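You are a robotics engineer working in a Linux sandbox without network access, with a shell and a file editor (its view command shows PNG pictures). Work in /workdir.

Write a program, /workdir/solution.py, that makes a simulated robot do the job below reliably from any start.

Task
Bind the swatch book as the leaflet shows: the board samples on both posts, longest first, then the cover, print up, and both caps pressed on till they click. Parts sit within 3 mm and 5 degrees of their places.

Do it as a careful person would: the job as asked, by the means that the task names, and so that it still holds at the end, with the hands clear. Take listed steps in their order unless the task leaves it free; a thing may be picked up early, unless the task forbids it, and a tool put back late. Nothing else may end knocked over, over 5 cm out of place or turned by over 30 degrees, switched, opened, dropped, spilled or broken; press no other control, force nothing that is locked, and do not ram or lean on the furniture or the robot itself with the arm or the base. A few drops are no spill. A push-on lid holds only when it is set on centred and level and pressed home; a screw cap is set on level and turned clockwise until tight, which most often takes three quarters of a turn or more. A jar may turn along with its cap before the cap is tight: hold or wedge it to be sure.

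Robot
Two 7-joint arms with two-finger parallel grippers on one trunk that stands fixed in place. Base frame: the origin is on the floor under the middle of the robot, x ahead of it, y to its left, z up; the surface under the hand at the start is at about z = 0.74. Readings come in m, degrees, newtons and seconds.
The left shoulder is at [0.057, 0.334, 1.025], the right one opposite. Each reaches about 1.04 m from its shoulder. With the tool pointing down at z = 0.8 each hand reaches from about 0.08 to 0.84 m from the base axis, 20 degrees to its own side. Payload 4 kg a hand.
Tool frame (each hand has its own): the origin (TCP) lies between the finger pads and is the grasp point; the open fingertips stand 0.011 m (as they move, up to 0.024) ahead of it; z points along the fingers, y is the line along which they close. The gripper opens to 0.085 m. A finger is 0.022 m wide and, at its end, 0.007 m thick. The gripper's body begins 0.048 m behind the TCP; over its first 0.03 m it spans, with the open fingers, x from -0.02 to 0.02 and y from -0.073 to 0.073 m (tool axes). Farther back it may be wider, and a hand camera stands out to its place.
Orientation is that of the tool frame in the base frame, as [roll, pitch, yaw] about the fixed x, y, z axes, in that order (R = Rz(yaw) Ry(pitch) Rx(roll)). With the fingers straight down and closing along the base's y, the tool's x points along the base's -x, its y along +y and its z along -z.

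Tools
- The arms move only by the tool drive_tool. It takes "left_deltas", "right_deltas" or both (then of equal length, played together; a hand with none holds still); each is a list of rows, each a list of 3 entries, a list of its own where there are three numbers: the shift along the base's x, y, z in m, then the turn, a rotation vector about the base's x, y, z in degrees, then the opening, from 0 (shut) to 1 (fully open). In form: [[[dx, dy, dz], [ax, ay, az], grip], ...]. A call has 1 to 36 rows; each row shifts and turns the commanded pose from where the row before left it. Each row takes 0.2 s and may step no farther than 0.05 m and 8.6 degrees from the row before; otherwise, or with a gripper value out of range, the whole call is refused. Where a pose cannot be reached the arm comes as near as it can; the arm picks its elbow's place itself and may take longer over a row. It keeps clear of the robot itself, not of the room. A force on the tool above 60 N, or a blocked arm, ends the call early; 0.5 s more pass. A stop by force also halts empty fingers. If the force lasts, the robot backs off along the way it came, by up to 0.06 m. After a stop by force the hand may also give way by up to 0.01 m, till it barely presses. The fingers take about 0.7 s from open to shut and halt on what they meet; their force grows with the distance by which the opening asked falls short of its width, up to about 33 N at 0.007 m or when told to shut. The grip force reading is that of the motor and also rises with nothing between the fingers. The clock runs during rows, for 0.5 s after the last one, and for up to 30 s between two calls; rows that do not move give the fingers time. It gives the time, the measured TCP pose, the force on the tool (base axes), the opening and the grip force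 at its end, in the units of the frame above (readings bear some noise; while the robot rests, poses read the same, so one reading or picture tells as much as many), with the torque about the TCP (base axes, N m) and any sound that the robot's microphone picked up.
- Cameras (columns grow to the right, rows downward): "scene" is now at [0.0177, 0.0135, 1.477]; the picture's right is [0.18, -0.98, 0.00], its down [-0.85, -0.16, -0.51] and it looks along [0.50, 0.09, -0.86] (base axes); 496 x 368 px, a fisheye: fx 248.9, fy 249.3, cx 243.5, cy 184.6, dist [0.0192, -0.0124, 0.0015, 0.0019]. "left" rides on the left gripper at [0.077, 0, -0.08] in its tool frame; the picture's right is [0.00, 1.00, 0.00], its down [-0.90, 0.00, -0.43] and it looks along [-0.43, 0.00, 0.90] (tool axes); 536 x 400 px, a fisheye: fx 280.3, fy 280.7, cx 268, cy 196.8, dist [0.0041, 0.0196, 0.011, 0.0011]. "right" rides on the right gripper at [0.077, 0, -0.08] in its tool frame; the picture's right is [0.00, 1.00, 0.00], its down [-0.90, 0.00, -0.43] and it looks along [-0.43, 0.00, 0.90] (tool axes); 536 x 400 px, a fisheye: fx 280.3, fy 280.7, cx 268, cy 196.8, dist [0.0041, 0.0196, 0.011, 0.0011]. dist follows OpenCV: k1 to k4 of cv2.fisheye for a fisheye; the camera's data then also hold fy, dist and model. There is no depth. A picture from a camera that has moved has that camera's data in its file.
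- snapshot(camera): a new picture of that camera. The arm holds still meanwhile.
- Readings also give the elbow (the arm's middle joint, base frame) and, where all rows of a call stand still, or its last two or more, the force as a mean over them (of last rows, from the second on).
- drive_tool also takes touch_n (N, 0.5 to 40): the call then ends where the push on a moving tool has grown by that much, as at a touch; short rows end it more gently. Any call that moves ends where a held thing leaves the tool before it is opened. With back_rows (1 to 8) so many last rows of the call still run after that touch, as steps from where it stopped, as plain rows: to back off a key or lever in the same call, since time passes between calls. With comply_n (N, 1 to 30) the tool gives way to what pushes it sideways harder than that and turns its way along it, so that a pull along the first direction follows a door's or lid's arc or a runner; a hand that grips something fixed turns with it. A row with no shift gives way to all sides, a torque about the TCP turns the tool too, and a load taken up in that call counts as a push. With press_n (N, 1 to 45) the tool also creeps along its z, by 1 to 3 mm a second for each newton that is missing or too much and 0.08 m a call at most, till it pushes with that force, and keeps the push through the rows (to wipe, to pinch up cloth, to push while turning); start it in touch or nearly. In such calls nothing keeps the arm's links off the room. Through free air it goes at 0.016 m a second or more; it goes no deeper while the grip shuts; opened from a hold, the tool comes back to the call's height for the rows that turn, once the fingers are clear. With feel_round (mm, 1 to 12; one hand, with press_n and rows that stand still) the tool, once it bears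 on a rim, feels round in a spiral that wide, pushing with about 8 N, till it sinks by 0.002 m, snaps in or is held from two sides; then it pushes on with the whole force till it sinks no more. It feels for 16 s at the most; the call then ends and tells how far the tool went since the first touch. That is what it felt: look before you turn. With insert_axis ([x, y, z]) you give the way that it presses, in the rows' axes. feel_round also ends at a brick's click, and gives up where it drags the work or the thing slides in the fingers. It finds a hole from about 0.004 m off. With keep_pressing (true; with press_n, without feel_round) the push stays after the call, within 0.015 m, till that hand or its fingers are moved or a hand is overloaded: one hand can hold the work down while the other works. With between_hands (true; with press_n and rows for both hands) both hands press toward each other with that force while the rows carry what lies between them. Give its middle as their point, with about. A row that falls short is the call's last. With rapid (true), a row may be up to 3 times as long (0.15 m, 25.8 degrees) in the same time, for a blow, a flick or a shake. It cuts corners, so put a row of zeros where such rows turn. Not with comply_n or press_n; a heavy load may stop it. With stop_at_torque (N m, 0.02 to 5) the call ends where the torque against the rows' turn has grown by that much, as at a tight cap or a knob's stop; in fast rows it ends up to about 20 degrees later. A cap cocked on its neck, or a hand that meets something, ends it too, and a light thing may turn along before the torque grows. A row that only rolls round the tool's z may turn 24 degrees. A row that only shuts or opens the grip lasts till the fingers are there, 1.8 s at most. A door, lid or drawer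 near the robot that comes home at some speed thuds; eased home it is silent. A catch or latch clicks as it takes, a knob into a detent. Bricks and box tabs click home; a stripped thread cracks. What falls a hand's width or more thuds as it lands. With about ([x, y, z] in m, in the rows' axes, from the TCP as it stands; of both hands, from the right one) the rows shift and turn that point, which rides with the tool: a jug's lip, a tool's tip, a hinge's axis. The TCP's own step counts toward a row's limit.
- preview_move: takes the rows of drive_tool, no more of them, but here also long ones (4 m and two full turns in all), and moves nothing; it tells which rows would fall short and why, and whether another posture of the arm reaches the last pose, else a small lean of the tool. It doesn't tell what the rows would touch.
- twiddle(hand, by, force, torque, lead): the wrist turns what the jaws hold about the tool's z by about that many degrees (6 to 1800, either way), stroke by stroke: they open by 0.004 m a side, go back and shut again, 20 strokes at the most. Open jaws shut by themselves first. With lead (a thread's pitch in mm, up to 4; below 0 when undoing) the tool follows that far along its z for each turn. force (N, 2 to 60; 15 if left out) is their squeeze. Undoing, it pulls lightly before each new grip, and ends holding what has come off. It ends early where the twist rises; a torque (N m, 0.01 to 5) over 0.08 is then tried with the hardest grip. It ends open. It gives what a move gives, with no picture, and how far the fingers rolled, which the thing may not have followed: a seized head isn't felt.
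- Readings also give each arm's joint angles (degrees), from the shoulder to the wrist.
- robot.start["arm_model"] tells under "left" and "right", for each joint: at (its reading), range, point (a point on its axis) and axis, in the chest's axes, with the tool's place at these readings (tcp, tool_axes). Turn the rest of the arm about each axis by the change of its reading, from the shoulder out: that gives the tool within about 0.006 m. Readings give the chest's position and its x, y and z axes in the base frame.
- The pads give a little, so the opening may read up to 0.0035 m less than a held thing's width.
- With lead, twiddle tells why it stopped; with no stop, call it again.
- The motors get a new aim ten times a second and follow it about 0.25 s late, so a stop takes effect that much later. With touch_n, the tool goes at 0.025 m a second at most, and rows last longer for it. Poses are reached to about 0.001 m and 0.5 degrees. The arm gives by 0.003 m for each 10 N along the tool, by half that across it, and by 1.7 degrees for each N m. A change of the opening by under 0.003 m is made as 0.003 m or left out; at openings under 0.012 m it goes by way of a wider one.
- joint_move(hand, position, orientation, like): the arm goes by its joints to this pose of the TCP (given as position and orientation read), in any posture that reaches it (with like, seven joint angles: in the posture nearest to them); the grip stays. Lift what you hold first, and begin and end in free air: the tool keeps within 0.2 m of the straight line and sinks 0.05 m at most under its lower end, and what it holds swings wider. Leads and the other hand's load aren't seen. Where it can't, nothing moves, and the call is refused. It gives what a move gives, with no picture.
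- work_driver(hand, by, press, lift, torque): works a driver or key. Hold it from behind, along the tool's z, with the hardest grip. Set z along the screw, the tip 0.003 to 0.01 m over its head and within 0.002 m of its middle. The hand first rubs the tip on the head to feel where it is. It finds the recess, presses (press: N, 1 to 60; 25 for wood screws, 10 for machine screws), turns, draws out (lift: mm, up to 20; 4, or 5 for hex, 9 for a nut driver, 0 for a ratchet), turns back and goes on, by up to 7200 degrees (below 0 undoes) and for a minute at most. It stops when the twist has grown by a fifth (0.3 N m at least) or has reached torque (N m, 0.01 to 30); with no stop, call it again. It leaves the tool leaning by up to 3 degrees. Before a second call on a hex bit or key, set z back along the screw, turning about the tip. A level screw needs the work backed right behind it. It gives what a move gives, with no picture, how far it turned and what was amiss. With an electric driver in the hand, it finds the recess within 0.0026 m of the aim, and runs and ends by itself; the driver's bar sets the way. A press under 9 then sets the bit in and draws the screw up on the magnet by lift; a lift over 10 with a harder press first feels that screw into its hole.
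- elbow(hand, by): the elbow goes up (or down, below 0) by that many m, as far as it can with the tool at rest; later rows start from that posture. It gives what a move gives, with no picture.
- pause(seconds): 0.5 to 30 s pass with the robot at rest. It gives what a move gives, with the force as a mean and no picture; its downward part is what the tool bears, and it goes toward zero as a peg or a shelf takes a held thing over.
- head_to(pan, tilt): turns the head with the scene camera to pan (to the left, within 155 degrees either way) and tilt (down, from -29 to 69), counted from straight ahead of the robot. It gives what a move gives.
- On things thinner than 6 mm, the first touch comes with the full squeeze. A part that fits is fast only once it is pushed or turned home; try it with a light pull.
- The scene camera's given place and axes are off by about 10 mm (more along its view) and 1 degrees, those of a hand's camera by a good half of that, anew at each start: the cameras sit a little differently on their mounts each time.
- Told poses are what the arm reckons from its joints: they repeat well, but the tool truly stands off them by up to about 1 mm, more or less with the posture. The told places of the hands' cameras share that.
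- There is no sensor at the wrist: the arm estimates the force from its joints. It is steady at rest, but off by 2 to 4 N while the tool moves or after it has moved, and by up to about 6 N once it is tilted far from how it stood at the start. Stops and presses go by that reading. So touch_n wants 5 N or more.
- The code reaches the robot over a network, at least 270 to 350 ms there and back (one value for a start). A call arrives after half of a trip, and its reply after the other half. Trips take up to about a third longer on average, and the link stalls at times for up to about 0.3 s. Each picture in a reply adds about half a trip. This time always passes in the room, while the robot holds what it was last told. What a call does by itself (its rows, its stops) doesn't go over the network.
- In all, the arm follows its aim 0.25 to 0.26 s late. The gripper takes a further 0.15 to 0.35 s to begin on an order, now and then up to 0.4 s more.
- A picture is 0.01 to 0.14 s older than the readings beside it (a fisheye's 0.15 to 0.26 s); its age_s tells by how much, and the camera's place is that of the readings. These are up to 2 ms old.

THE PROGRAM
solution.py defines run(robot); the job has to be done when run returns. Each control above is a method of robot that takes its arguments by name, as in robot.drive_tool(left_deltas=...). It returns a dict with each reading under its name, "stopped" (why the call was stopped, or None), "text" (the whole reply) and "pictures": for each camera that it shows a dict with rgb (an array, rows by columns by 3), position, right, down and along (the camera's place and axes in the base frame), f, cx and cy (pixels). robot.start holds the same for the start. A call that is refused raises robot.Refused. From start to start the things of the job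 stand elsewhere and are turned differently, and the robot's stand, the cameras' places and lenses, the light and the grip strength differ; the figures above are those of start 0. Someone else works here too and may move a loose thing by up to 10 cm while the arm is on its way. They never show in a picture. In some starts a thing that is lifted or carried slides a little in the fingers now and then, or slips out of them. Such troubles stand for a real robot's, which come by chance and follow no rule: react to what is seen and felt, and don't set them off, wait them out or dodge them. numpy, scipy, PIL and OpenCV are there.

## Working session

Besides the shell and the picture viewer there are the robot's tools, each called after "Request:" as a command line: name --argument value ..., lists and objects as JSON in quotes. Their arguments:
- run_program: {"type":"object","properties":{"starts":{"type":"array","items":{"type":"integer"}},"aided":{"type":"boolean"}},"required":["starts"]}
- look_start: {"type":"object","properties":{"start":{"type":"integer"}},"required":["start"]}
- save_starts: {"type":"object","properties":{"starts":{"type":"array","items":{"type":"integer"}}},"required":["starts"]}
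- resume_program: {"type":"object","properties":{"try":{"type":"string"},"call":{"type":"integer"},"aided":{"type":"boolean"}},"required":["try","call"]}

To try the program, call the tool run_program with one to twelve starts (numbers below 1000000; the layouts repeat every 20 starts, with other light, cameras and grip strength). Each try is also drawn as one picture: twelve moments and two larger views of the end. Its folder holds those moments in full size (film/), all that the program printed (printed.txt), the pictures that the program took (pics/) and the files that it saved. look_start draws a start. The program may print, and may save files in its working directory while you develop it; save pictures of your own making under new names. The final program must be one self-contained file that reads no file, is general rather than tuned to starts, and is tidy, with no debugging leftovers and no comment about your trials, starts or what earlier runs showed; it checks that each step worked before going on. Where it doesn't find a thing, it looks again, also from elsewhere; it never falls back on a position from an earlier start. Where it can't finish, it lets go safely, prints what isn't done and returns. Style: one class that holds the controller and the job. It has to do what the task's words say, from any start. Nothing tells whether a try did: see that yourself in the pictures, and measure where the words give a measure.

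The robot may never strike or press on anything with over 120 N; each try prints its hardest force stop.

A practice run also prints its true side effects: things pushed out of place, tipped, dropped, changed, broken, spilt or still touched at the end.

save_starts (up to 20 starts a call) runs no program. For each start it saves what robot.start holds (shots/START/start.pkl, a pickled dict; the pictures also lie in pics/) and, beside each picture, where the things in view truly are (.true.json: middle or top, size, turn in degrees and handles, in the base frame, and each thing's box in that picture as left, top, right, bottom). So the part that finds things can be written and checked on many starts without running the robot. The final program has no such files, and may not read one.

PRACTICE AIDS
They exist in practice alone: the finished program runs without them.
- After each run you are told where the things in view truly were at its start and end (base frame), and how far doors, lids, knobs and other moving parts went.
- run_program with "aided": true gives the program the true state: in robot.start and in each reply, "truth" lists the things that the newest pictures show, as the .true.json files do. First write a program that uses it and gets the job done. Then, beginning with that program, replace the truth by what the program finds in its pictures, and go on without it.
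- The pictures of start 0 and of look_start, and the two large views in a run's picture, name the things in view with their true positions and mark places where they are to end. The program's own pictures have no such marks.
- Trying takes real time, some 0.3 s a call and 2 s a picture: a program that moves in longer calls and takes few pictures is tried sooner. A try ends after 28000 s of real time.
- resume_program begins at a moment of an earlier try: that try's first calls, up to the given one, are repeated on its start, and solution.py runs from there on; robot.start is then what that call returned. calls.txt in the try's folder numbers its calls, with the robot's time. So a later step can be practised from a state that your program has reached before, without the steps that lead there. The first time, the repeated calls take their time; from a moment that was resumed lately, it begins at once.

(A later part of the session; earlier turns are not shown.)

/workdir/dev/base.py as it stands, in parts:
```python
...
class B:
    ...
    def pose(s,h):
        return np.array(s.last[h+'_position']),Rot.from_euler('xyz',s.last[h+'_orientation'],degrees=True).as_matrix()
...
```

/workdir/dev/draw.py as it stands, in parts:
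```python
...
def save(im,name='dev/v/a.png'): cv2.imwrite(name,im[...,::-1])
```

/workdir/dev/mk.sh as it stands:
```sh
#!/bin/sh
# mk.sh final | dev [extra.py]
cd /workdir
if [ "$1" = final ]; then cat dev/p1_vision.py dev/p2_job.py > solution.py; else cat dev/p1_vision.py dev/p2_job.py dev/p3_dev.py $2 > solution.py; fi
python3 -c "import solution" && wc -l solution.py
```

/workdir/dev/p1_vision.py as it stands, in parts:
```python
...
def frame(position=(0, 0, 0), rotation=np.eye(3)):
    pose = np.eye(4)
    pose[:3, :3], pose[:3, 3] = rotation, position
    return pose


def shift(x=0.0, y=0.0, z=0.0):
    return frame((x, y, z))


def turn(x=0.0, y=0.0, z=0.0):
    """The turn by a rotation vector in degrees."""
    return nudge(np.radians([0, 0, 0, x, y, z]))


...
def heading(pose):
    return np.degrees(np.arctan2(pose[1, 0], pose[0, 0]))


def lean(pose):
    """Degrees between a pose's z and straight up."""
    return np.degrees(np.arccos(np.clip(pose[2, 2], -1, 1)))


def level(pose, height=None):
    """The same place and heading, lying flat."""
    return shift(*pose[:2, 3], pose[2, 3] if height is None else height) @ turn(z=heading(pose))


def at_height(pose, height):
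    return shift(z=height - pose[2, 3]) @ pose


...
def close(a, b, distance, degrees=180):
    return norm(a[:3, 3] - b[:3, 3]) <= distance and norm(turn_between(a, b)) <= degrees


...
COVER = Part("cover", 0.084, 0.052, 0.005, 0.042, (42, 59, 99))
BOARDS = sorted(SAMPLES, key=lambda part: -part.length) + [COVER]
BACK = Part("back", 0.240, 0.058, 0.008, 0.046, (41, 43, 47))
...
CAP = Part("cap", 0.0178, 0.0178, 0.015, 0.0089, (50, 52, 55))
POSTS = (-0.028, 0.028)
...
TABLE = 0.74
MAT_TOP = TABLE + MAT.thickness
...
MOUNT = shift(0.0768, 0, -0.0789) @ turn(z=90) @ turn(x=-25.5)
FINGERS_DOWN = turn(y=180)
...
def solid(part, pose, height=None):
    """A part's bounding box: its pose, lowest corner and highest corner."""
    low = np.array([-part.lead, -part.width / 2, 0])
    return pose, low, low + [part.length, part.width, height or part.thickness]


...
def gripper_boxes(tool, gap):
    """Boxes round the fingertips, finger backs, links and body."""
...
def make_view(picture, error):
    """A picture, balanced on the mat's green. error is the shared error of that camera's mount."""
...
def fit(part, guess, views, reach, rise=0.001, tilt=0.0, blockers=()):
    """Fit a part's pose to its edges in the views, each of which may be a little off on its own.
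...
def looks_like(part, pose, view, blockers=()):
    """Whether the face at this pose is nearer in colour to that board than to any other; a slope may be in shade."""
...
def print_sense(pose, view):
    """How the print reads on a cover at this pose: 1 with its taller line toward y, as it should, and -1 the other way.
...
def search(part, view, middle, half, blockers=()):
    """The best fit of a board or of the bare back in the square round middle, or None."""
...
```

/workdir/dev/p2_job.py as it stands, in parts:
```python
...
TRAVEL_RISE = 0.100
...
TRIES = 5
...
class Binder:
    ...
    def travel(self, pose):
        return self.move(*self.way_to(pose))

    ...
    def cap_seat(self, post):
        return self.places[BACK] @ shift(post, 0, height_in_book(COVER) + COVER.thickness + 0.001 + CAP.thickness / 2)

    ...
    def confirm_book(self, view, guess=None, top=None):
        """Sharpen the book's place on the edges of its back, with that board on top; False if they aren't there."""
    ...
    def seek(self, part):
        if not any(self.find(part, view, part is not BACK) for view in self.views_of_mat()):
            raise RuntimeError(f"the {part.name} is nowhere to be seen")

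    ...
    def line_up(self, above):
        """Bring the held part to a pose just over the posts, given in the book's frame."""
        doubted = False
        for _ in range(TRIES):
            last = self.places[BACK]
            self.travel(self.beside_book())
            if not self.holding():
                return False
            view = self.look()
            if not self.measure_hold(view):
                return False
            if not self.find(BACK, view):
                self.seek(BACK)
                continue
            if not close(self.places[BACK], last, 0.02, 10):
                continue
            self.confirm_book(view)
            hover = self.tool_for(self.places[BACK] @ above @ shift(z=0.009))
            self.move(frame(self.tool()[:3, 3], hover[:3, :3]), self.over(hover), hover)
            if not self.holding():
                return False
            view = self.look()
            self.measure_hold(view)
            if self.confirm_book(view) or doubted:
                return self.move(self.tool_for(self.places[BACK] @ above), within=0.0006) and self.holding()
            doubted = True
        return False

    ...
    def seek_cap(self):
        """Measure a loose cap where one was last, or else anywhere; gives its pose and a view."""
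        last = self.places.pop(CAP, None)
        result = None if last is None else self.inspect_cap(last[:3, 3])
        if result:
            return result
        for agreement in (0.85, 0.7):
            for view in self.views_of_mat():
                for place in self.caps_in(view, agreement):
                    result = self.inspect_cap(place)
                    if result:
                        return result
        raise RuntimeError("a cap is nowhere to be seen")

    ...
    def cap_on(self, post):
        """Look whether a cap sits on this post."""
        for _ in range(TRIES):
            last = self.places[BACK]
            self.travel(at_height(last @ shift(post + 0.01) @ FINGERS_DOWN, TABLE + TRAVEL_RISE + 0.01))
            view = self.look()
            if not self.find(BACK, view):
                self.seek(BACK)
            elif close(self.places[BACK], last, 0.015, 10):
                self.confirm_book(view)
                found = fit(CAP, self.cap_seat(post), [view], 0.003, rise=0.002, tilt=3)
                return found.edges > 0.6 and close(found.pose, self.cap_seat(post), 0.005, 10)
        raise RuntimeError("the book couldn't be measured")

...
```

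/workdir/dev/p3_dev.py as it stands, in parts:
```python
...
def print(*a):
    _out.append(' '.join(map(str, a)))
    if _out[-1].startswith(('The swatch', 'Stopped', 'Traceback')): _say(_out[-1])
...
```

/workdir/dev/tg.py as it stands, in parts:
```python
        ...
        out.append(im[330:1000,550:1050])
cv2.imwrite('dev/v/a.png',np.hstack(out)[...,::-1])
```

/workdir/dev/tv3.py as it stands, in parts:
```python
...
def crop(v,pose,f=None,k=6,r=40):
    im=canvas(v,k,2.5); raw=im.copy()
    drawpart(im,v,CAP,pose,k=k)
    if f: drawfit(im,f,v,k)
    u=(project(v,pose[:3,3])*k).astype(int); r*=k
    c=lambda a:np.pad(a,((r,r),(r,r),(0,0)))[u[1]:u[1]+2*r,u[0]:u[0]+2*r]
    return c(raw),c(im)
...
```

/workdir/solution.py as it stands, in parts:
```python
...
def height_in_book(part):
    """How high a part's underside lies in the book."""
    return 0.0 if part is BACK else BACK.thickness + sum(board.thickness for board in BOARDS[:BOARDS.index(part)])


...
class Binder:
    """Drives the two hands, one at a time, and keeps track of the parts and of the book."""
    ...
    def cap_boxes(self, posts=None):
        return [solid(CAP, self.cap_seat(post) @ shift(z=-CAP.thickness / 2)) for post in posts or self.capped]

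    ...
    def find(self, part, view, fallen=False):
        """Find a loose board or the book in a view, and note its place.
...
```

Request:
run_program --starts '[59]' --aided true

```text
start 59: the program ran to its end; ended at 505 s after 278 calls; force stops 0; side effects: none; picture: runs/026_start59/film.png
truly, at the start (base frame, m): honeycomb board sample middle [0.297, 0.15, 0.761], turned -88.0 degrees; double wall board sample middle [0.497, 0.15, 0.759], turned -92.0 degrees; foam board sample middle [0.297, -0.35, 0.758], turned -89.0 degrees; red flute board sample middle [0.497, -0.35, 0.758], turned -91.0 degrees; grey chip board sample middle [0.397, 0.15, 0.758], turned -87.0 degrees; gold foil board sample middle [0.397, -0.35, 0.758], turned -93.0 degrees; swatch book cover middle [0.287, -0.07, 0.758], turned -90.0 degrees; post cap middle [0.31, -0.001, 0.755], turned -14.0 degrees; post cap middle [0.225, -0.173, 0.747], turned 161.0 degrees; swatch book leaflet middle [0.724, 0.002, 0.873], turned -79.0 degrees; swatch book back middle [0.447, -0.1, 0.777], turned -90.0 degrees; swatch work board middle [0.397, -0.1, 0.748], turned -90.0 degrees
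truly, at the end (base frame, m): honeycomb board sample middle [0.447, -0.099, 0.761], turned -90.0 degrees; double wall board sample middle [0.446, -0.088, 0.769], turned -91.0 degrees; foam board sample middle [0.447, -0.075, 0.775], turned -90.0 degrees; red flute board sample middle [0.448, -0.063, 0.78], turned -90.0 degrees; grey chip board sample middle [0.447, -0.052, 0.783], turned -90.0 degrees; gold foil board sample middle [0.448, -0.039, 0.787], turned -90.0 degrees; swatch book cover middle [0.447, -0.025, 0.792], turned -90.0 degrees; post cap middle [0.448, -0.053, 0.804], turned -14.0 degrees; post cap middle [0.448, 0.003, 0.804], turned -109.0 degrees; yellow t-shirt middle [0.451, 0.609, 0.77], its own corners (two of the hem, then the upper outer ends) [[0.421, 0.597, 0.751], [0.446, 0.592, 0.741], [0.511, 0.524, 0.741], [0.427, 0.71, 0.742]], the middle of its top edge [0.497, 0.627, 0.742], 22% lying open; swatch book back middle [0.448, -0.099, 0.777], turned -90.0 degrees; swatch work board middle [0.397, -0.1, 0.748], turned -90.0 degrees
The swatch book is bound.
```

```bash
cd /workdir && sh dev/mk.sh final; d=$(ls -d runs/026_start59); sed -n '/> fit_cap_on/,$p' $d/debug.txt | grep -E "find|cap_on|snapshot|confirm" | cut -c1-150 | head -50; cat dev/tf.py | head -40; sed -n '/^def looks_like/,/^def refit/p' dev/p1_vision.py
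```

```text
1580 solution.py
> fit_cap_on (0.028)
  #204 snapshot {'camera': 'right'} 
  #206 snapshot {'camera': 'right'} 
  #208 snapshot {'camera': 'right'} 
  #217 snapshot {'camera': 'right'} 
< find (back, view) = [445.4, -26.6, 790.4] h-89.8 l0.6 e0.99 r0.90 s1.00 m0.19 
< confirm_book (view) = True [446.3, -26.2, 748.0] h-90.0 l0.0
  #219 snapshot {'camera': 'right'} 
< confirm_book (view) = True [446.3, -26.0, 748.0] h-89.8 l0.0
  #225 snapshot {'camera': 'right'} 
< find (back, view) = [445.9, -26.2, 790.3] h-89.9 l0.3 e0.90 r0.38 s1.00 m0.55 
< confirm_book (view) = True [445.9, -25.8, 748.0] h-89.6 l0.0
< cap_on (0.028) = True 
  #234 snapshot {'camera': 'right'} 
< find (back, view) = [446.2, -25.8, 790.5] h-89.9 l0.5 e1.00 r0.65 s0.76 m0.31 
< confirm_book (view) = True [446.2, -25.3, 748.0] h-89.8 l0.0
< cap_on (0.028) = True 
< fit_cap_on (0.028) = None 
> fit_cap_on (-0.028)
  #236 snapshot {'camera': 'right'} 
  #238 snapshot {'camera': 'right'} 
  #240 snapshot {'camera': 'right'} 
  #248 snapshot {'camera': 'right'} 
  #250 snapshot {'camera': 'right'} 
  #259 snapshot {'camera': 'right'} 
< find (back, view) = [446.4, -26.3, 790.9] h-90.0 l0.9 e0.99 r0.80 s0.75 m0.17 
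< confirm_book (view) = True [447.7, -25.8, 748.0] h-90.1 l0.0
  #261 snapshot {'camera': 'right'} 
< confirm_book (view) = True [447.0, -26.4, 748.0] h-89.8 l0.0
  #267 snapshot {'camera': 'right'} 
< find (back, view) = [446.6, -26.7, 790.2] h-90.0 l0.6 e1.00 r0.00 s0.51 m0.49 
< confirm_book (view) = True [447.1, -26.2, 748.0] h-89.6 l0.0
< cap_on (-0.028) = True 
  #277 snapshot {'camera': 'right'} 
< find (back, view) = [447.2, -25.8, 790.2] h-89.7 l0.7 e1.00 r0.00 s0.35 m0.06 
< confirm_book (view) = True [447.6, -25.2, 748.0] h-90.1 l0.0
< cap_on (-0.028) = True 
< fit_cap_on (-0.028) = None 
import sys,time,pickle; sys.path.insert(0,'dev'); sys.path.insert(0,'.')
import numpy as np, lg
from p1_vision import *
np.set_printoptions(precision=1,suppress=True,linewidth=200)
KEY={'honeycomb':0,'double':1,'foam':2,'red':3,'grey':4,'gold':5}
def part_of(t):
    n=t['name']
    if n=='swatch book cover': return COVER
    if n=='swatch book back': return BACK
    return SAMPLES[KEY[n.split()[0]]] if n.split()[0] in KEY else None
def views(run):
    errors,mat,*off=pickle.load(open(f'runs/{run}/cal.pkl','rb')); off=off[0] if off else {}
    for i,cam,p,last,r in lg.shots(run):
        v=make_view(p,errors[cam])
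        if cam!='scene':
            v.camera[2,3]+=off.get(cam,0)
            v.tool=frame(last[cam+'_position'],Rotation.from_euler('xyz',last[cam+'_orientation'],degrees=True).as_matrix()); v.tool[2,3]+=off.get(cam,0); v.gap=last[cam+'_finger_gap']
            v.blockers=gripper_boxes(v.tool,v.gap)
        yield i,cam,v,{part_of(t):t for t in r.get('truth',[]) if part_of(t)},mat
def desc(part,f):
    if not f: return 'None'
    c=apply(f.pose,(part.length/2-part.lead,0,part.thickness/2))
    return f'{c*1e3} h{heading(f.pose):.0f} l{lean(f.pose):.1f} roll{np.degrees(np.arcsin(f.pose[2,1])):.0f} e{f.edges:.2f} r{f.rims:.2f} s{f.seen:.2f} m{f.miss:.2f}'
if __name__=='__main__':
    run=sys.argv[1]; a,b=map(int,sys.argv[2].split('-')); part=BOARDS[int(sys.argv[3])]
    for i,cam,v,T,mat in views(run):
        if a<=i<=b:
            t0=time.time(); f=min(filter(None,search_askew(part,v,at_height(mat,0.76)[:3,3],0.48,[leaflet_box(mat@shift(y=0.02))],[])),key=lambda f:f.miss,default=None)
            t=T.get(part); print(i,cam,desc(part,f),f'{time.time()-t0:.1f}s',t and (t['centre'],t['yaw'],t['tilt']))
def looks_like(part, pose, view, blockers=()):
    """Whether the face at this pose is nearer in colour to that board than to any other; a slope may be in shade."""
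    face = apply(pose, [(x, y, part.thickness) for x in np.linspace(0.006, part.length - 0.006, 20) - part.lead
                        for y in (-0.017, 0.017)])
    clear = in_sight(view, face, blockers)
    if not clear.any():
        return False
    colour = np.median(pixels(view, project(view, face[clear])), axis=0)
    return any(part is max(BOARDS, key=lambda board: likeness(colour * gain, board.colour, 0.5))
               for gain in (1, 1 + lean(pose) / 90))


def print_sense(pose, view):
    """How the print reads on a cover at this pose: 1 with its taller line toward y, as it should, and -1 the other way.

    Gives 0 for a blank face, and None if it is hidden.
    """
    _, rgb, clear = overhead(view, pose @ face_of(COVER), 0.018, 0.0005)
    if not clear.all():
        return None
    red = rgb[..., 0]
    if np.mean(red > rgb[..., 2]) < 0.06:
        return 0
    ink = np.maximum(red - np.percentile(red, 35), 0).sum(1)
    return np.sign(ink @ np.sign(np.arange(len(ink)) - len(ink) // 2))


def refit(part, guess, view, blockers=(), askew=False):
```

```bash
cd /workdir && cmp solution.py dev/final_v1.py && echo "solution.py is the final build"; sed -n '/^def make_view/,/^def [a-z_]*(/p' dev/p1_vision.py; grep -n "^MOUNT" -A3 dev/p1_vision.py; grep snapshot runs/025_start59/calls.txt | sed -n '58,68p'; ls runs/025_start59/pics/*.png | grep -v 000_ | sed -n '58,68p'; cat $(ls runs/025_start59/pics/*.json | tail -1)
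```

```text
solution.py is the final build
def make_view(picture, error):
    """A picture, balanced on the mat's green. error is the shared error of that camera's mount."""
    rgb = cv2.GaussianBlur(picture["rgb"].astype(np.float32), (0, 0), 0.5)
    green = (rgb[..., 1] > 1.25 * rgb[..., 0]) & (rgb[..., 1] > 1.05 * rgb[..., 2]) & (rgb[..., 1] > 40)
    if green.sum() > 1500:
        rgb *= MAT.colour / np.median(rgb[green], axis=0)
    axes = Rotation.from_matrix(np.array([picture["right"], picture["down"], picture["along"]]).T)
    return SimpleNamespace(rgb=rgb, camera=frame(picture["position"], axes.as_matrix()), error=error,
                           focal=np.array([picture["f"], picture.get("fy", picture["f"])]),
                           centre=np.array([picture["cx"], picture["cy"]]),
                           dist=np.array(picture.get("dist", np.zeros(4))), tool=None, blockers=[])


def eye(view):
124:MOUNT = shift(0.0768, 0, -0.0789) @ turn(z=90) @ turn(x=-25.5)
125-FINGERS_DOWN = turn(y=180)
126-
127-
203 365.5 s snapshot
205 369.7 s snapshot
207 372.0 s snapshot
216 390.4 s snapshot
218 393.0 s snapshot
226 404.3 s snapshot
228 407.4 s snapshot
230 409.8 s snapshot
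232 412.8 s snapshot
234 415.3 s snapshot
243 428.3 s snapshot
runs/025_start59/pics/237_right.png
runs/025_start59/pics/239_right.png
runs/025_start59/pics/241_right.png
runs/025_start59/pics/251_right.png
runs/025_start59/pics/253_right.png
runs/025_start59/pics/262_right.png
runs/025_start59/pics/264_right.png
runs/025_start59/pics/266_right.png
runs/025_start59/pics/268_right.png
runs/025_start59/pics/270_right.png
runs/025_start59/pics/280_right.png
{"position": [0.4461, 0.069, 0.9285], "right": [1.0, 0.0028, 0.0047], "down": [0.0004, -0.9023, 0.4311], "along": [0.0055, -0.4311, -0.9023], "f": 280.3, "cx": 268.0, "cy": 196.8, "fy": 280.7, "dist": [0.0041, 0.0196, 0.011, 0.0011], "model": "fisheye", "age_s": 0.198}
```

```bash
cd /workdir && cat > dev/t59.py <<'EOF'
import sys, json, pickle; sys.path.insert(0, '.')
import numpy as np
from PIL import Image, ImageDraw
import solution as S
from solution import *
np.set_printoptions(precision=1, suppress=True, linewidth=200)
errors, mat, off = pickle.load(open('runs/026_start59/cal.pkl', 'rb'))
def load(n, gap):
    p = json.load(open(f'runs/025_start59/pics/{n}_right.json')); p['rgb'] = np.array(Image.open(f'runs/025_start59/pics/{n}_right.png').convert('RGB'))
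    v = make_view(p, errors['right']); v.camera[2, 3] += off['right']
    v.tool = v.camera @ inv(MOUNT); v.blockers = gripper_boxes(v.tool, gap)
    return v, p['rgb']
def d(f): return f and f"{f.pose[:3,3]*1e3} h{heading(f.pose):.1f} l{lean(f.pose):.1f} e{f.edges:.2f} r{f.rims:.2f} s{f.seen:.2f} m{f.miss:.2f}"
class R: start = {}
b = Binder(R); b.mat = mat; b.bound = list(BOARDS)
book = frame((0.4465, -0.026, MAT_TOP)) @ turn(z=-89.9)
sheet = Image.new('RGB', (1500, 600))
for k, n in enumerate((262, 266, 270)):
    v, rgb = load(n, 0.030)
    for capped in ([], [POSTS[1]]):
        b.capped = capped
        out = []
        for dx, dy in ((0, 0), (.001, 0), (-.001, 0), (0, .001), (0, -.001)):
            b.places[BACK] = frame((dx, dy, 0)) @ book
            guess = level(b.places[BACK] @ shift(z=height_in_book(COVER)))
            f = fit(COVER, guess, [v], 0.008, 0.006, 2, b.cap_boxes())
            out.append(f"e{f.edges:.2f}/s{f.seen:.2f}/{'ok' if b.find(BACK, v) else 'NO'}")
        print(n, capped, out, print_sense(f.pose, v), looks_like(COVER, f.pose, v))
    im = Image.fromarray(rgb).crop((193, 110, 343, 290)).resize((500, 600), Image.LANCZOS).point(lambda x: min(255, x * 2))
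    sheet.paste(im, (500 * k, 0))
sheet.save('dev/v/a.png')
EOF
python3 dev/t59.py; sed -n '/^def search(/,/^def search_askew/p' dev/p1_vision.py
```

```text
262 [] ['e0.81/s1.00/ok', 'e0.81/s1.00/ok', 'e0.79/s1.00/NO', 'e0.81/s1.00/ok', 'e0.81/s1.00/ok'] 1.0 True
262 [0.028] ['e0.89/s0.76/ok', 'e0.92/s0.76/ok', 'e0.90/s0.76/ok', 'e0.89/s0.76/ok', 'e0.90/s0.76/ok'] 1.0 True
266 [] ['e0.78/s1.00/NO', 'e0.78/s1.00/NO', 'e0.78/s1.00/NO', 'e0.78/s1.00/NO', 'e0.78/s1.00/NO'] 1.0 True
266 [0.028] ['e0.87/s0.76/ok', 'e0.87/s0.76/ok', 'e0.87/s0.76/ok', 'e0.87/s0.76/ok', 'e0.87/s0.76/ok'] 1.0 True
270 [] ['e0.80/s1.00/ok', 'e0.80/s1.00/ok', 'e0.79/s1.00/ok', 'e0.80/s1.00/ok', 'e0.80/s1.00/ok'] 1.0 True
270 [0.028] ['e0.88/s0.77/ok', 'e0.89/s0.76/ok', 'e0.88/s0.76/ok', 'e0.88/s0.77/ok', 'e0.89/s0.77/ok'] 1.0 True
def search(part, view, middle, half, blockers=()):
    """The best fit of a board or of the bare back in the square round middle, or None."""
    best, best_merit = None, 0
    for _, guess in candidates(part, view, frame(middle), half, blockers):
        found = refit(part, guess, view, blockers)
        if found and found.seen > 0.55:
            proof = 4 * post_contrast(found.pose, view) if part is BACK else 1 - found.miss
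            merit = (found.edges + proof) * np.sqrt(found.seen)
            if proof > 0.35 and merit > best_merit:
                best, best_merit = found, merit
    return best


def patches(board, view, middle, half, blockers):
    """The middles of the largest patches of a board's colour in the square round middle, the clear ones first."""
    step = 0.004
    points, rgb, clear = overhead(view, frame(middle), half, step, blockers)
    match = cv2.GaussianBlur(likeness(rgb, board.colour, 0.35) * clear, (0, 0), (board.width / 4) / step)
    for least in (0.3, 0.12):
        labels = cv2.connectedComponents((match > least).astype(np.uint8))[1]
        for label in 1 + np.argsort(-np.bincount(labels.ravel())[1:])[:3]:
            yield points[labels == label].mean(0)


def search_askew(board, view, middle, half, blockers, props):
```

View /workdir/dev/v/a.png

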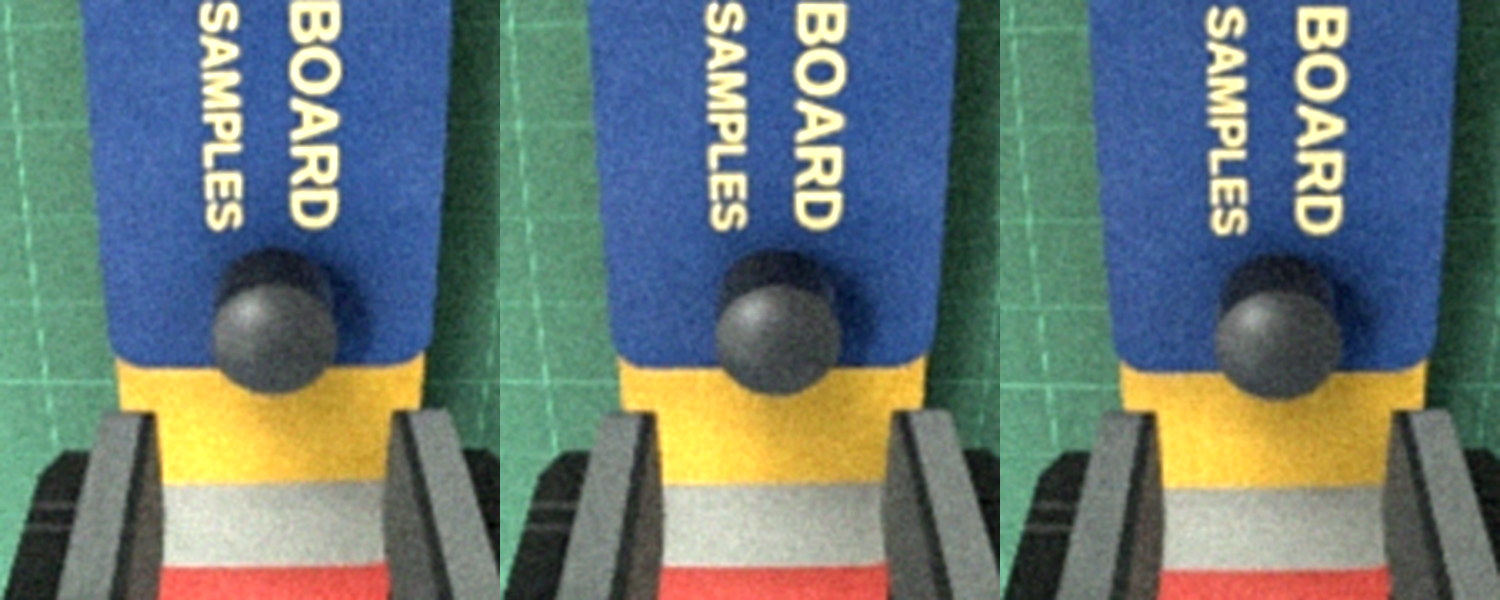

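```bash
cd /workdir && sed -n '/^def find_edges/,/^def misfit/p' dev/p1_vision.py; cat > dev/margins.py <<'EOF'
import re, glob, sys, collections
import numpy as np
G = collections.defaultdict(list)
for f in sorted(glob.glob('runs/0*/debug.txt')):
    if int(f[5:8]) < int(sys.argv[1]): continue
    L = open(f).read().split('\n'); step = ''; n = 0; call = ''
    for i, l in enumerate(L):
        if l.startswith('  #'): call = l.split()[0]
        if l.startswith('> bind'): step = l[8:-1]
        if l.startswith('> fit_cap_on'): step = 'cap' + l[13:]; n = 0
        if l.startswith('< find (back') and step:
            nxt = [x for x in L[i+1:i+3] if x.startswith('< cap_on')]
            key = step
            if nxt: key = f'{step} cap_on {"pre" if n == 0 else "post"}'; n += 'True' in nxt[0]
            m = re.search(r'e([\d.]+) r([\d.]+) s([\d.]+)', l)
            G[key].append((float(m[1]), float(m[3]), f[5:-10] + call) if m else (None, None, f[5:-10] + call))
for k, v in G.items():
    ok = [x for x in v if x[0] is not None]
    e = np.array([x[0] for x in ok]); s = np.array([x[1] for x in ok])
    print(f'{k:28} n{len(v):4} none{len(v)-len(ok):3} e{np.percentile(e,[0,5,50]).round(2)} s{np.percentile(s,[0,5,50]).round(2)}')
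EOF
python3 dev/margins.py 14
```

```text
def find_edges(part, pose, view, reach, blockers=()):
    """Look for a part's edges within reach of where the pose puts them."""
    points, tangents, wall, on_rim = outline(part, pose, view)
    world = apply(pose, points)
    keep = in_sight(view, world, blockers)
    if keep.sum() < 6:
        return None
    total = len(points)
    points, tangents, wall, on_rim, world = (a[keep] for a in (points, tangents, wall, on_rim, world))
    spots = project(view, world)
    along = unit(project(view, apply(pose, points + 1e-4 * tangents)) - spots)
    outward = along[:, ::-1] * [-1, 1]
    blur = abs(((project(view, world + np.outer(wall / 2, pose[:3, 2])) - spots) * outward).sum(1))
    scale = view.focal[0] / norm(world - eye(view), axis=1)
    width = np.maximum(np.where(on_rim, min(reach, 0.003), reach) * scale, 1.5) + blur
    count = int(np.ceil(2 * width.max())) + 6
    offsets = np.arange(-count, count + 1) / 2
    profile = pixels(view, spots[:, None, None] + offsets[None, :, None, None] * outward[:, None, None]
                     + np.array([-0.8, 0, 0.8])[None, None, :, None] * along[:, None, None]).mean(2)
    light = 100 / GAMMA * (np.maximum(profile, 0) / 100) ** GAMMA
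    slope = norm(light[:, 2:] - light[:, :-2], axis=2)
    inside, outside, offsets = profile[:, :-10], profile[:, 10:], offsets[5:-5]
    before, here, after = slope[:, 3:-5], slope[:, 4:-4], slope[:, 5:-3]
    lighter, redder, _ = np.moveaxis(tone(outside) - tone(inside), -1, 0)
    if part is CAP:
        fits = on_rim[:, None] | (inside.mean(-1) < 110) & ((lighter > 0.15) | (redder < -0.1))
    elif part is BACK:
        fits = (inside.mean(-1) < 95) & (tone(inside)[..., 1] > -0.25) & (redder < -0.08)
    else:
        fits = likeness(inside, part.colour, 0.4)
    merit = (fits > 0.08) * (here >= before) * (here >= after) * (here > 3) * np.sqrt(here * fits)
    merit *= np.exp(-0.5 * (offsets / width[:, None]) ** 2) * (abs(offsets) <= width[:, None] + 0.5)
    rows, best = np.arange(len(spots)), merit.argmax(1)
    before, here, after = before[rows, best], here[rows, best], after[rows, best]
    offset = offsets[best] + 0.25 * np.clip((after - before) / (2 * here - before - after + 1e-6), -1, 1)
    return SimpleNamespace(view=view, points=points, spots=spots + offset[:, None] * outward, outward=outward,
                           found=merit[rows, best] > 0, blur=blur, on_rim=on_rim, scale=scale,
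                           share=len(points) / total)


def misfit(edges, pose, error=None):
honeycomb sample             n  59 none  3 e[0.81 0.86 0.91] s[0.38 0.41 0.45]
double wall sample           n  60 none  3 e[0.93 0.94 0.96] s[0.53 0.54 0.62]
foam sample                  n  58 none  1 e[0.97 0.99 1.  ] s[0.56 0.59 0.62]
red flute sample             n  68 none  6 e[0.83 1.   1.  ] s[0.63 0.63 0.66]
grey chip sample             n  53 none  0 e[0.94 0.97 1.  ] s[0.66 0.69 0.7 ]
gold foil sample             n  72 none  2 e[0.84 0.91 1.  ] s[0.61 0.72 0.74]
cover                        n  49 none  0 e[0.96 0.98 1.  ] s[0.74 0.79 0.83]
cap(0.028)                   n  54 none  2 e[0.93 0.95 0.99] s[0.58 0.96 1.  ]
cap(0.028) cap_on pre        n  51 none  0 e[0.81 0.83 0.89] s[0.99 1.   1.  ]
cap(0.028) cap_on post       n  30 none  0 e[0.87 0.91 0.96] s[0.76 0.76 0.76]
cap(-0.028)                  n  62 none  8 e[0.84 0.91 1.  ] s[0.71 0.73 0.75]
cap(-0.028) cap_on pre       n  52 none  0 e[0.94 0.97 1.  ] s[0.49 0.49 0.5 ]
cap(-0.028) cap_on post      n  29 none  0 e[0.96 0.99 1.  ] s[0.34 0.35 0.35]
```

```bash
cd /workdir && cat >> dev/margins.py <<'EOF'
for k, v in G.items(): print(k, [x[2] for x in v if x[0] is None])
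EOF
python3 dev/margins.py 14 | tail -13; grep -n "cap_boxes\|self.capped" dev/p2_job.py; echo; for k in measure_hold confirm_book; do echo $k $(cat runs/0{14,15,16,17,18,19,20,21,22,23,26}_*/debug.txt 2>/dev/null | grep "^< $k" | grep -o "= \(True\|False\)" | sort | uniq -c); done
```

```text
honeycomb sample ['018_start3#52', '018_start5#53', '018_start8#51']
double wall sample ['018_start3#80', '018_start7#74', '018_start8#80']
foam sample ['018_start7#100']
red flute sample ['018_start7#127', '020_start26#208', '020_start26#212', '020_start26#216', '020_start26#220', '020_start26#224']
grey chip sample []
gold foil sample ['018_start3#186', '018_start7#183']
cover []
cap(0.028) ['018_start3#268', '018_start7#246']
cap(0.028) cap_on pre []
cap(0.028) cap_on post []
cap(-0.028) ['018_start3#291', '018_start3#318', '018_start3#321', '018_start5#347', '018_start7#340', '021_start31#710', '021_start31#712', '021_start31#714']
cap(-0.028) cap_on pre []
cap(-0.028) cap_on post []
90:        self.capped = []  # the posts with a cap
225:    def cap_boxes(self, posts=None):
226:        return [solid(CAP, self.cap_seat(post) @ shift(z=-CAP.thickness / 2)) for post in posts or self.capped]
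229:        return [solid(BACK, self.places[BACK]), *self.stack_boxes(), *self.cap_boxes()]
257:            yield refit(shown, level(last), view, blockers + self.cap_boxes())
292:        found = fit(BACK, guess, [view], 0.003, rise=0.0005, blockers=self.held_boxes(view) + stack + self.cap_boxes())
532:        caps = [] if on_battens(pose) else self.loose_cap_boxes(view)
681:        for spot in cap_spots(view, self.cap_seat(0)[:3, 3], 0.2, self.cap_boxes()):
701:    def loose_cap_boxes(self, view):
778:        others = [box for box in self.loose_cap_boxes(view) if not close(box[0], cap, 0.012)]
874:                self.capped.append(post)

measure_hold 23 = False 1037 = True
confirm_book 347 = False 971 = True
```

```bash
cd /workdir && python3 - <<'EOF'
p = 'dev/p2_job.py'
s = open(p).read()
def sub(a, b):
    global s
    assert s.count(a) == 1, a
    s = s.replace(a, b)
sub("self.capped = []  # the posts with a cap", "self.capped = set()  # the posts with a cap")
sub("""    def cap_boxes(self, posts=None):
        return [solid(CAP, self.cap_seat(post) @ shift(z=-CAP.thickness / 2)) for post in posts or self.capped]""",
"""    def cap_boxes(self):
        return [solid(CAP, self.cap_seat(post) @ shift(z=-CAP.thickness / 2)) for post in self.capped]""")
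sub('''        """Look whether a cap sits on this post."""
        for _ in range(TRIES):
            last = self.places[BACK]
            self.travel(at_height(last @ shift(post + 0.01) @ FINGERS_DOWN, TABLE + TRAVEL_RISE + 0.01))
''', '''        """Look whether a cap sits on this post, where it would hide some of the cover, and keep note of it."""
        self.capped.add(post)
        for along in np.linspace(0.018, 0.05, TRIES):
            last = self.places[BACK]
            self.travel(at_height(last @ shift(post + along) @ FINGERS_DOWN, TABLE + TRAVEL_RISE + 0.01))
''')
sub('''                return found.edges > 0.6 and close(found.pose, self.cap_seat(post), 0.005, 10)
''', '''                if found.edges <= 0.6 or not close(found.pose, self.cap_seat(post), 0.005, 10):
                    self.capped.remove(post)
                return post in self.capped
''')
sub('''                self.places.pop(CAP, None)
                self.capped.append(post)
''', '''                self.places.pop(CAP, None)
''')
open(p, 'w').write(s)
EOF
cat > dev/capfit.py <<'EOF'

_fit = fit
def fit(part, guess, views, reach, rise=0.001, tilt=0.0, blockers=()):
    r = _fit(part, guess, views, reach, rise, tilt, blockers)
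    if part is CAP and rise == 0.002 and tilt == 3:
        print(f'< capfit e{r.edges:.2f} s{r.seen:.2f} d{(r.pose - guess)[:3, 3] * 1e3} l{lean(r.pose):.1f}')
    return r
EOF
sh dev/mk.sh final; python3 dev/lint.py; sh dev/mk.sh dev dev/capfit.py
```

```text
1582 solution.py
1652 solution.py
```

Request:
run_program --starts '[59,49,58,62]' --aided true

```text
start 59: the program ran to its end; ended at 493 s after 274 calls; force stops 0; side effects: none; picture: runs/027_start59/film.png
truly, at the start (base frame, m): honeycomb board sample middle [0.297, 0.15, 0.761], turned -88.0 degrees; double wall board sample middle [0.497, 0.15, 0.759], turned -92.0 degrees; foam board sample middle [0.297, -0.35, 0.758], turned -89.0 degrees; red flute board sample middle [0.497, -0.35, 0.758], turned -91.0 degrees; grey chip board sample middle [0.397, 0.15, 0.758], turned -87.0 degrees; gold foil board sample middle [0.397, -0.35, 0.758], turned -93.0 degrees; swatch book cover middle [0.287, -0.07, 0.758], turned -90.0 degrees; post cap middle [0.31, -0.001, 0.755], turned -14.0 degrees; post cap middle [0.225, -0.173, 0.747], turned 161.0 degrees; swatch book leaflet middle [0.724, 0.002, 0.873], turned -79.0 degrees; swatch book back middle [0.447, -0.1, 0.777], turned -90.0 degrees; swatch work board middle [0.397, -0.1, 0.748], turned -90.0 degrees
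truly, at the end (base frame, m): honeycomb board sample middle [0.448, -0.1, 0.761], turned -90.0 degrees; double wall board sample middle [0.449, -0.088, 0.769], turned -90.0 degrees; foam board sample middle [0.448, -0.076, 0.775], turned -90.0 degrees; red flute board sample middle [0.448, -0.064, 0.78], turned -90.0 degrees; grey chip board sample middle [0.449, -0.052, 0.783], turned -90.0 degrees; gold foil board sample middle [0.448, -0.04, 0.787], turned -90.0 degrees; swatch book cover middle [0.448, -0.025, 0.792], turned -90.0 degrees; post cap middle [0.448, -0.054, 0.804], turned -13.0 degrees; post cap middle [0.448, 0.002, 0.804], turned -104.0 degrees; yellow t-shirt middle [0.451, 0.609, 0.77], its own corners (two of the hem, then the upper outer ends) [[0.421, 0.597, 0.751], [0.446, 0.592, 0.741], [0.511, 0.524, 0.741], [0.427, 0.71, 0.742]], the middle of its top edge [0.497, 0.627, 0.742], 22% lying open; swatch book back middle [0.448, -0.1, 0.777], turned -90.0 degrees; swatch work board middle [0.397, -0.1, 0.748], turned -90.0 degrees
The swatch book is bound.

start 49: the program ran to its end; ended at 446 s after 263 calls; force stops 0; side effects: none; picture: runs/027_start49/film.png
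truly, at the start (base frame, m): honeycomb board sample middle [0.397, 0.25, 0.761], turned -88.0 degrees; double wall board sample middle [0.597, 0.25, 0.759], turned -92.0 degrees; foam board sample middle [0.397, -0.25, 0.758], turned -89.0 degrees; red flute board sample middle [0.597, -0.25, 0.758], turned -91.0 degrees; grey chip board sample middle [0.497, 0.25, 0.758], turned -87.0 degrees; gold foil board sample middle [0.497, -0.25, 0.758], turned -93.0 degrees; swatch book cover middle [0.387, 0.03, 0.758], turned -90.0 degrees; post cap middle [0.606, 0.063, 0.755], turned 145.0 degrees; post cap middle [0.634, -0.044, 0.755], turned -132.0 degrees; swatch book back middle [0.547, 0.0, 0.777], turned -90.0 degrees; swatch work board middle [0.497, 0.0, 0.748], turned -90.0 degrees; swatch book leaflet middle [0.817, 0.103, 0.873], turned -94.0 degrees
truly, at the end (base frame, m): honeycomb board sample middle [0.547, 0.0, 0.761], turned -90.0 degrees; double wall board sample middle [0.547, 0.012, 0.769], turned -90.0 degrees; foam board sample middle [0.548, 0.024, 0.775], turned -90.0 degrees; red flute board sample middle [0.548, 0.036, 0.78], turned -90.0 degrees; grey chip board sample middle [0.548, 0.049, 0.783], turned -90.0 degrees; gold foil board sample middle [0.548, 0.061, 0.787], turned -90.0 degrees; swatch book cover middle [0.547, 0.074, 0.792], turned -91.0 degrees; post cap middle [0.548, 0.046, 0.804], turned 69.0 degrees; yellow t-shirt middle [0.551, 0.709, 0.77], its own corners (two of the hem, then the upper outer ends) [[0.521, 0.697, 0.751], [0.546, 0.692, 0.741], [0.611, 0.624, 0.741], [0.527, 0.81, 0.742]], the middle of its top edge [0.597, 0.727, 0.742], 22% lying open
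The swatch book is bound.

start 58: the program ran to its end; ended at 470 s after 264 calls; force stops 0; side effects: none; picture: runs/027_start58/film.png
truly, at the start (base frame, m): honeycomb board sample middle [0.347, 0.25, 0.761], turned -88.0 degrees; double wall board sample middle [0.547, 0.25, 0.759], turned -92.0 degrees; foam board sample middle [0.347, -0.25, 0.758], turned -89.0 degrees; red flute board sample middle [0.547, -0.25, 0.758], turned -91.0 degrees; grey chip board sample middle [0.447, 0.25, 0.758], turned -87.0 degrees; gold foil board sample middle [0.447, -0.25, 0.758], turned -93.0 degrees; swatch book cover middle [0.337, 0.03, 0.758], turned -90.0 degrees; post cap middle [0.39, 0.023, 0.755], turned 135.0 degrees; post cap middle [0.587, -0.091, 0.755], turned -162.0 degrees; swatch book back middle [0.497, 0.0, 0.777], turned -90.0 degrees; swatch work board middle [0.447, 0.0, 0.748], turned -90.0 degrees; swatch book leaflet middle [0.778, -0.074, 0.873], turned -88.0 degrees
truly, at the end (base frame, m): honeycomb board sample middle [0.499, 0.001, 0.761], turned -90.0 degrees; double wall board sample middle [0.499, 0.012, 0.769], turned -90.0 degrees; foam board sample middle [0.499, 0.025, 0.775], turned -90.0 degrees; red flute board sample middle [0.499, 0.037, 0.78], turned -90.0 degrees; grey chip board sample middle [0.499, 0.049, 0.783], turned -90.0 degrees; gold foil board sample middle [0.499, 0.061, 0.787], turned -90.0 degrees; swatch book cover middle [0.499, 0.075, 0.792], turned -90.0 degrees; post cap middle [0.499, 0.047, 0.804], turned 135.0 degrees; yellow t-shirt middle [0.501, 0.709, 0.77], its own corners (two of the hem, then the upper outer ends) [[0.471, 0.697, 0.751], [0.496, 0.692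, 0.741], [0.561, 0.624, 0.741], [0.477, 0.81, 0.742]], the middle of its top edge [0.547, 0.727, 0.742], 22% lying open
The swatch book is bound.

start 62: the program ran to its end; ended at 478 s after 276 calls; force stops 0; side effects: none; picture: runs/027_start62/film.png
truly, at the start (base frame, m): honeycomb board sample middle [0.397, 0.25, 0.761], turned -88.0 degrees; double wall board sample middle [0.597, 0.25, 0.759], turned -92.0 degrees; foam board sample middle [0.397, -0.25, 0.758], turned -89.0 degrees; red flute board sample middle [0.597, -0.25, 0.758], turned -91.0 degrees; grey chip board sample middle [0.497, 0.25, 0.758], turned -87.0 degrees; gold foil board sample middle [0.497, -0.25, 0.758], turned -93.0 degrees; swatch book cover middle [0.387, 0.03, 0.758], turned -90.0 degrees; post cap middle [0.451, 0.098, 0.755], turned -57.0 degrees; post cap middle [0.323, 0.104, 0.747], turned -109.0 degrees; swatch work board middle [0.497, 0.0, 0.748], turned -90.0 degrees; swatch book back middle [0.547, 0.0, 0.777], turned -90.0 degrees
truly, at the end (base frame, m): honeycomb board sample middle [0.549, -0.002, 0.761], turned -90.0 degrees; double wall board sample middle [0.549, 0.011, 0.769], turned -90.0 degrees; foam board sample middle [0.549, 0.023, 0.775], turned -90.0 degrees; red flute board sample middle [0.549, 0.035, 0.78], turned -90.0 degrees; grey chip board sample middle [0.548, 0.046, 0.783], turned -90.0 degrees; gold foil board sample middle [0.548, 0.058, 0.787], turned -90.0 degrees; swatch book cover middle [0.548, 0.073, 0.792], turned -90.0 degrees; post cap middle [0.548, 0.045, 0.804], turned -57.0 degrees; post cap middle [0.549, 0.101, 0.804], turned -19.0 degrees; yellow t-shirt middle [0.551, 0.709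, 0.77], its own corners (two of the hem, then the upper outer ends) [[0.521, 0.697, 0.751], [0.546, 0.692, 0.741], [0.611, 0.624, 0.741], [0.527, 0.81, 0.742]], the middle of its top edge [0.597, 0.727, 0.742], 22% lying open
The swatch book is bound.
```

```bash
cd /workdir && sh dev/mk.sh final; for d in runs/027_start*; do echo $d; sed -n '/> fit_cap_on/,$p' $d/debug.txt | grep -B3 "^< cap_on" | grep -v "confirm\|^--" | sed -E 's/< find \(back, view\) = \[[^]]*\]//' | paste - - - | cut -c1-170; grep "measure_hold.*False" $d/debug.txt; done
```

```text
1582 solution.py
runs/027_start49
 h-91.1 l0.4 e0.90 r0.60 s0.76 m0.45 	< capfit e0.85 s1.00 d[0.8 0.5 2.1] l0.9	< cap_on (0.028) = True 
 h-91.1 l0.7 e0.83 r0.55 s0.76 m0.49 	< capfit e0.79 s1.00 d[1.  0.1 1. ] l1.0	< cap_on (0.028) = True 
 h-91.2 l0.1 e1.00 r0.00 s0.40 m0.10 	< capfit e0.75 s1.00 d[0.2 0.4 1.7] l0.6	< cap_on (-0.028) = True 
 h-91.2 l0.9 e1.00 r0.00 s0.40 m0.11 	< capfit e0.79 s1.00 d[0.3 0.7 0.5] l0.5	< cap_on (-0.028) = True 
runs/027_start58
 h-90.1 l1.5 e0.94 r0.45 s0.76 m0.39 	< capfit e0.83 s1.00 d[0.2 0.3 1.6] l0.4	< cap_on (0.028) = True 
 h-90.2 l1.1 e0.99 r0.70 s0.76 m0.37 	< capfit e0.83 s1.00 d[-0.1  0.3  0.7] l0.6	< cap_on (0.028) = True 
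 h-90.0 l0.6 e1.00 r0.00 s0.38 m0.12 	< capfit e0.81 s1.00 d[0.3 0.8 1.4] l1.3	< cap_on (-0.028) = True 
 h-90.1 l0.8 e1.00 r0.00 s0.39 m0.07 	< capfit e0.85 s1.00 d[-0.1  0.8  0.9] l0.7	< cap_on (-0.028) = True 
runs/027_start59
 h-90.2 l0.5 e0.94 r0.80 s0.76 m0.32 	< capfit e0.92 s1.00 d[ 0.1 -0.7  2.6] l0.7	< cap_on (0.028) = True 
 h-90.2 l0.6 e0.98 r0.70 s0.76 m0.33 	< capfit e0.85 s1.00 d[-0.1 -0.3  1.6] l1.0	< cap_on (0.028) = True 
 h-90.2 l0.2 e1.00 r0.00 s0.38 m0.08 	< capfit e0.79 s1.00 d[-0.1  0.8  3.5] l1.4	< cap_on (-0.028) = True 
 h-90.4 l0.7 e1.00 r0.00 s0.40 m0.11 	< capfit e0.83 s1.00 d[0.1 0.7 1.3] l1.2	< cap_on (-0.028) = True 
< measure_hold (view) = False [-0.6, -0.1, -19.5] h90.0 l0.6
runs/027_start62
 h-89.7 l0.3 e0.98 r0.50 s0.76 m0.33 	< capfit e0.96 s1.00 d[0.3 0.5 3.1] l0.5	< cap_on (0.028) = True 
 h-90.4 l0.8 e0.96 r0.75 s0.76 m0.28 	< capfit e0.90 s1.00 d[0.2 0.3 1.7] l0.3	< cap_on (0.028) = True 
 h-89.8 l1.0 e1.00 r0.00 s0.40 m0.08 	< capfit e0.77 s1.00 d[0.4 0.7 3. ] l0.2	< cap_on (-0.028) = True 
 h-90.0 l0.9 e1.00 r0.00 s0.40 m0.07 	< capfit e0.88 s1.00 d[0.2 0.9 1.2] l1.0	< cap_on (-0.028) = True 
< measure_hold (view) = False [-0.8, 0.1, -18.9] h90.0 l0.6
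```

```bash
cd /workdir && python3 - <<'EOF'
p = 'dev/p2_job.py'
s = open(p).read()
def sub(a, b):
    global s
    assert s.count(a) == 1, a
    s = s.replace(a, b)
sub('''            if not self.find(BACK, view):
                self.seek(BACK)
            elif close(self.places[BACK], last, 0.015, 10):
                self.confirm_book(view)
''', '''            cover = self.find(BACK, view)
            if not self.confirm_book(view) and not cover:
                self.seek(BACK)
            elif close(self.places[BACK], last, 0.015, 10):
''')
sub("self.cap_seat(post), 0.005, 10):", "self.cap_seat(post), 0.006, 10):")
open(p, 'w').write(s)
EOF
sh dev/mk.sh final; python3 dev/lint.py; cp solution.py dev/final_v2.py; diff dev/final_v1.py solution.py; grep -n "^POST_TOP" solution.py
```

```text
1582 solution.py
759c759
<         self.capped = []  # the posts with a cap
---
>         self.capped = set()  # the posts with a cap
894,895c894,895
<     def cap_boxes(self, posts=None):
<         return [solid(CAP, self.cap_seat(post) @ shift(z=-CAP.thickness / 2)) for post in posts or self.capped]
---
>     def cap_boxes(self):
>         return [solid(CAP, self.cap_seat(post) @ shift(z=-CAP.thickness / 2)) for post in self.capped]
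1504,1505c1504,1506
<         """Look whether a cap sits on this post."""
<         for _ in range(TRIES):
---
>         """Look whether a cap sits on this post, where it would hide some of the cover, and keep note of it."""
>         self.capped.add(post)
>         for along in np.linspace(0.018, 0.05, TRIES):
1507c1508
<             self.travel(at_height(last @ shift(post + 0.01) @ FINGERS_DOWN, TABLE + TRAVEL_RISE + 0.01))
---
>             self.travel(at_height(last @ shift(post + along) @ FINGERS_DOWN, TABLE + TRAVEL_RISE + 0.01))
1509c1510,1511
<             if not self.find(BACK, view):
---
>             cover = self.find(BACK, view)
>             if not self.confirm_book(view) and not cover:
1512d1513
<                 self.confirm_book(view)
1514c1515,1517
<                 return found.edges > 0.6 and close(found.pose, self.cap_seat(post), 0.005, 10)
---
>                 if found.edges <= 0.6 or not close(found.pose, self.cap_seat(post), 0.006, 10):
>                     self.capped.remove(post)
>                 return post in self.capped
1543d1545
<                 self.capped.append(post)
117:POST_TOP, HOLE_RADIUS, CORNER = 0.057, 0.0037, 0.008
```

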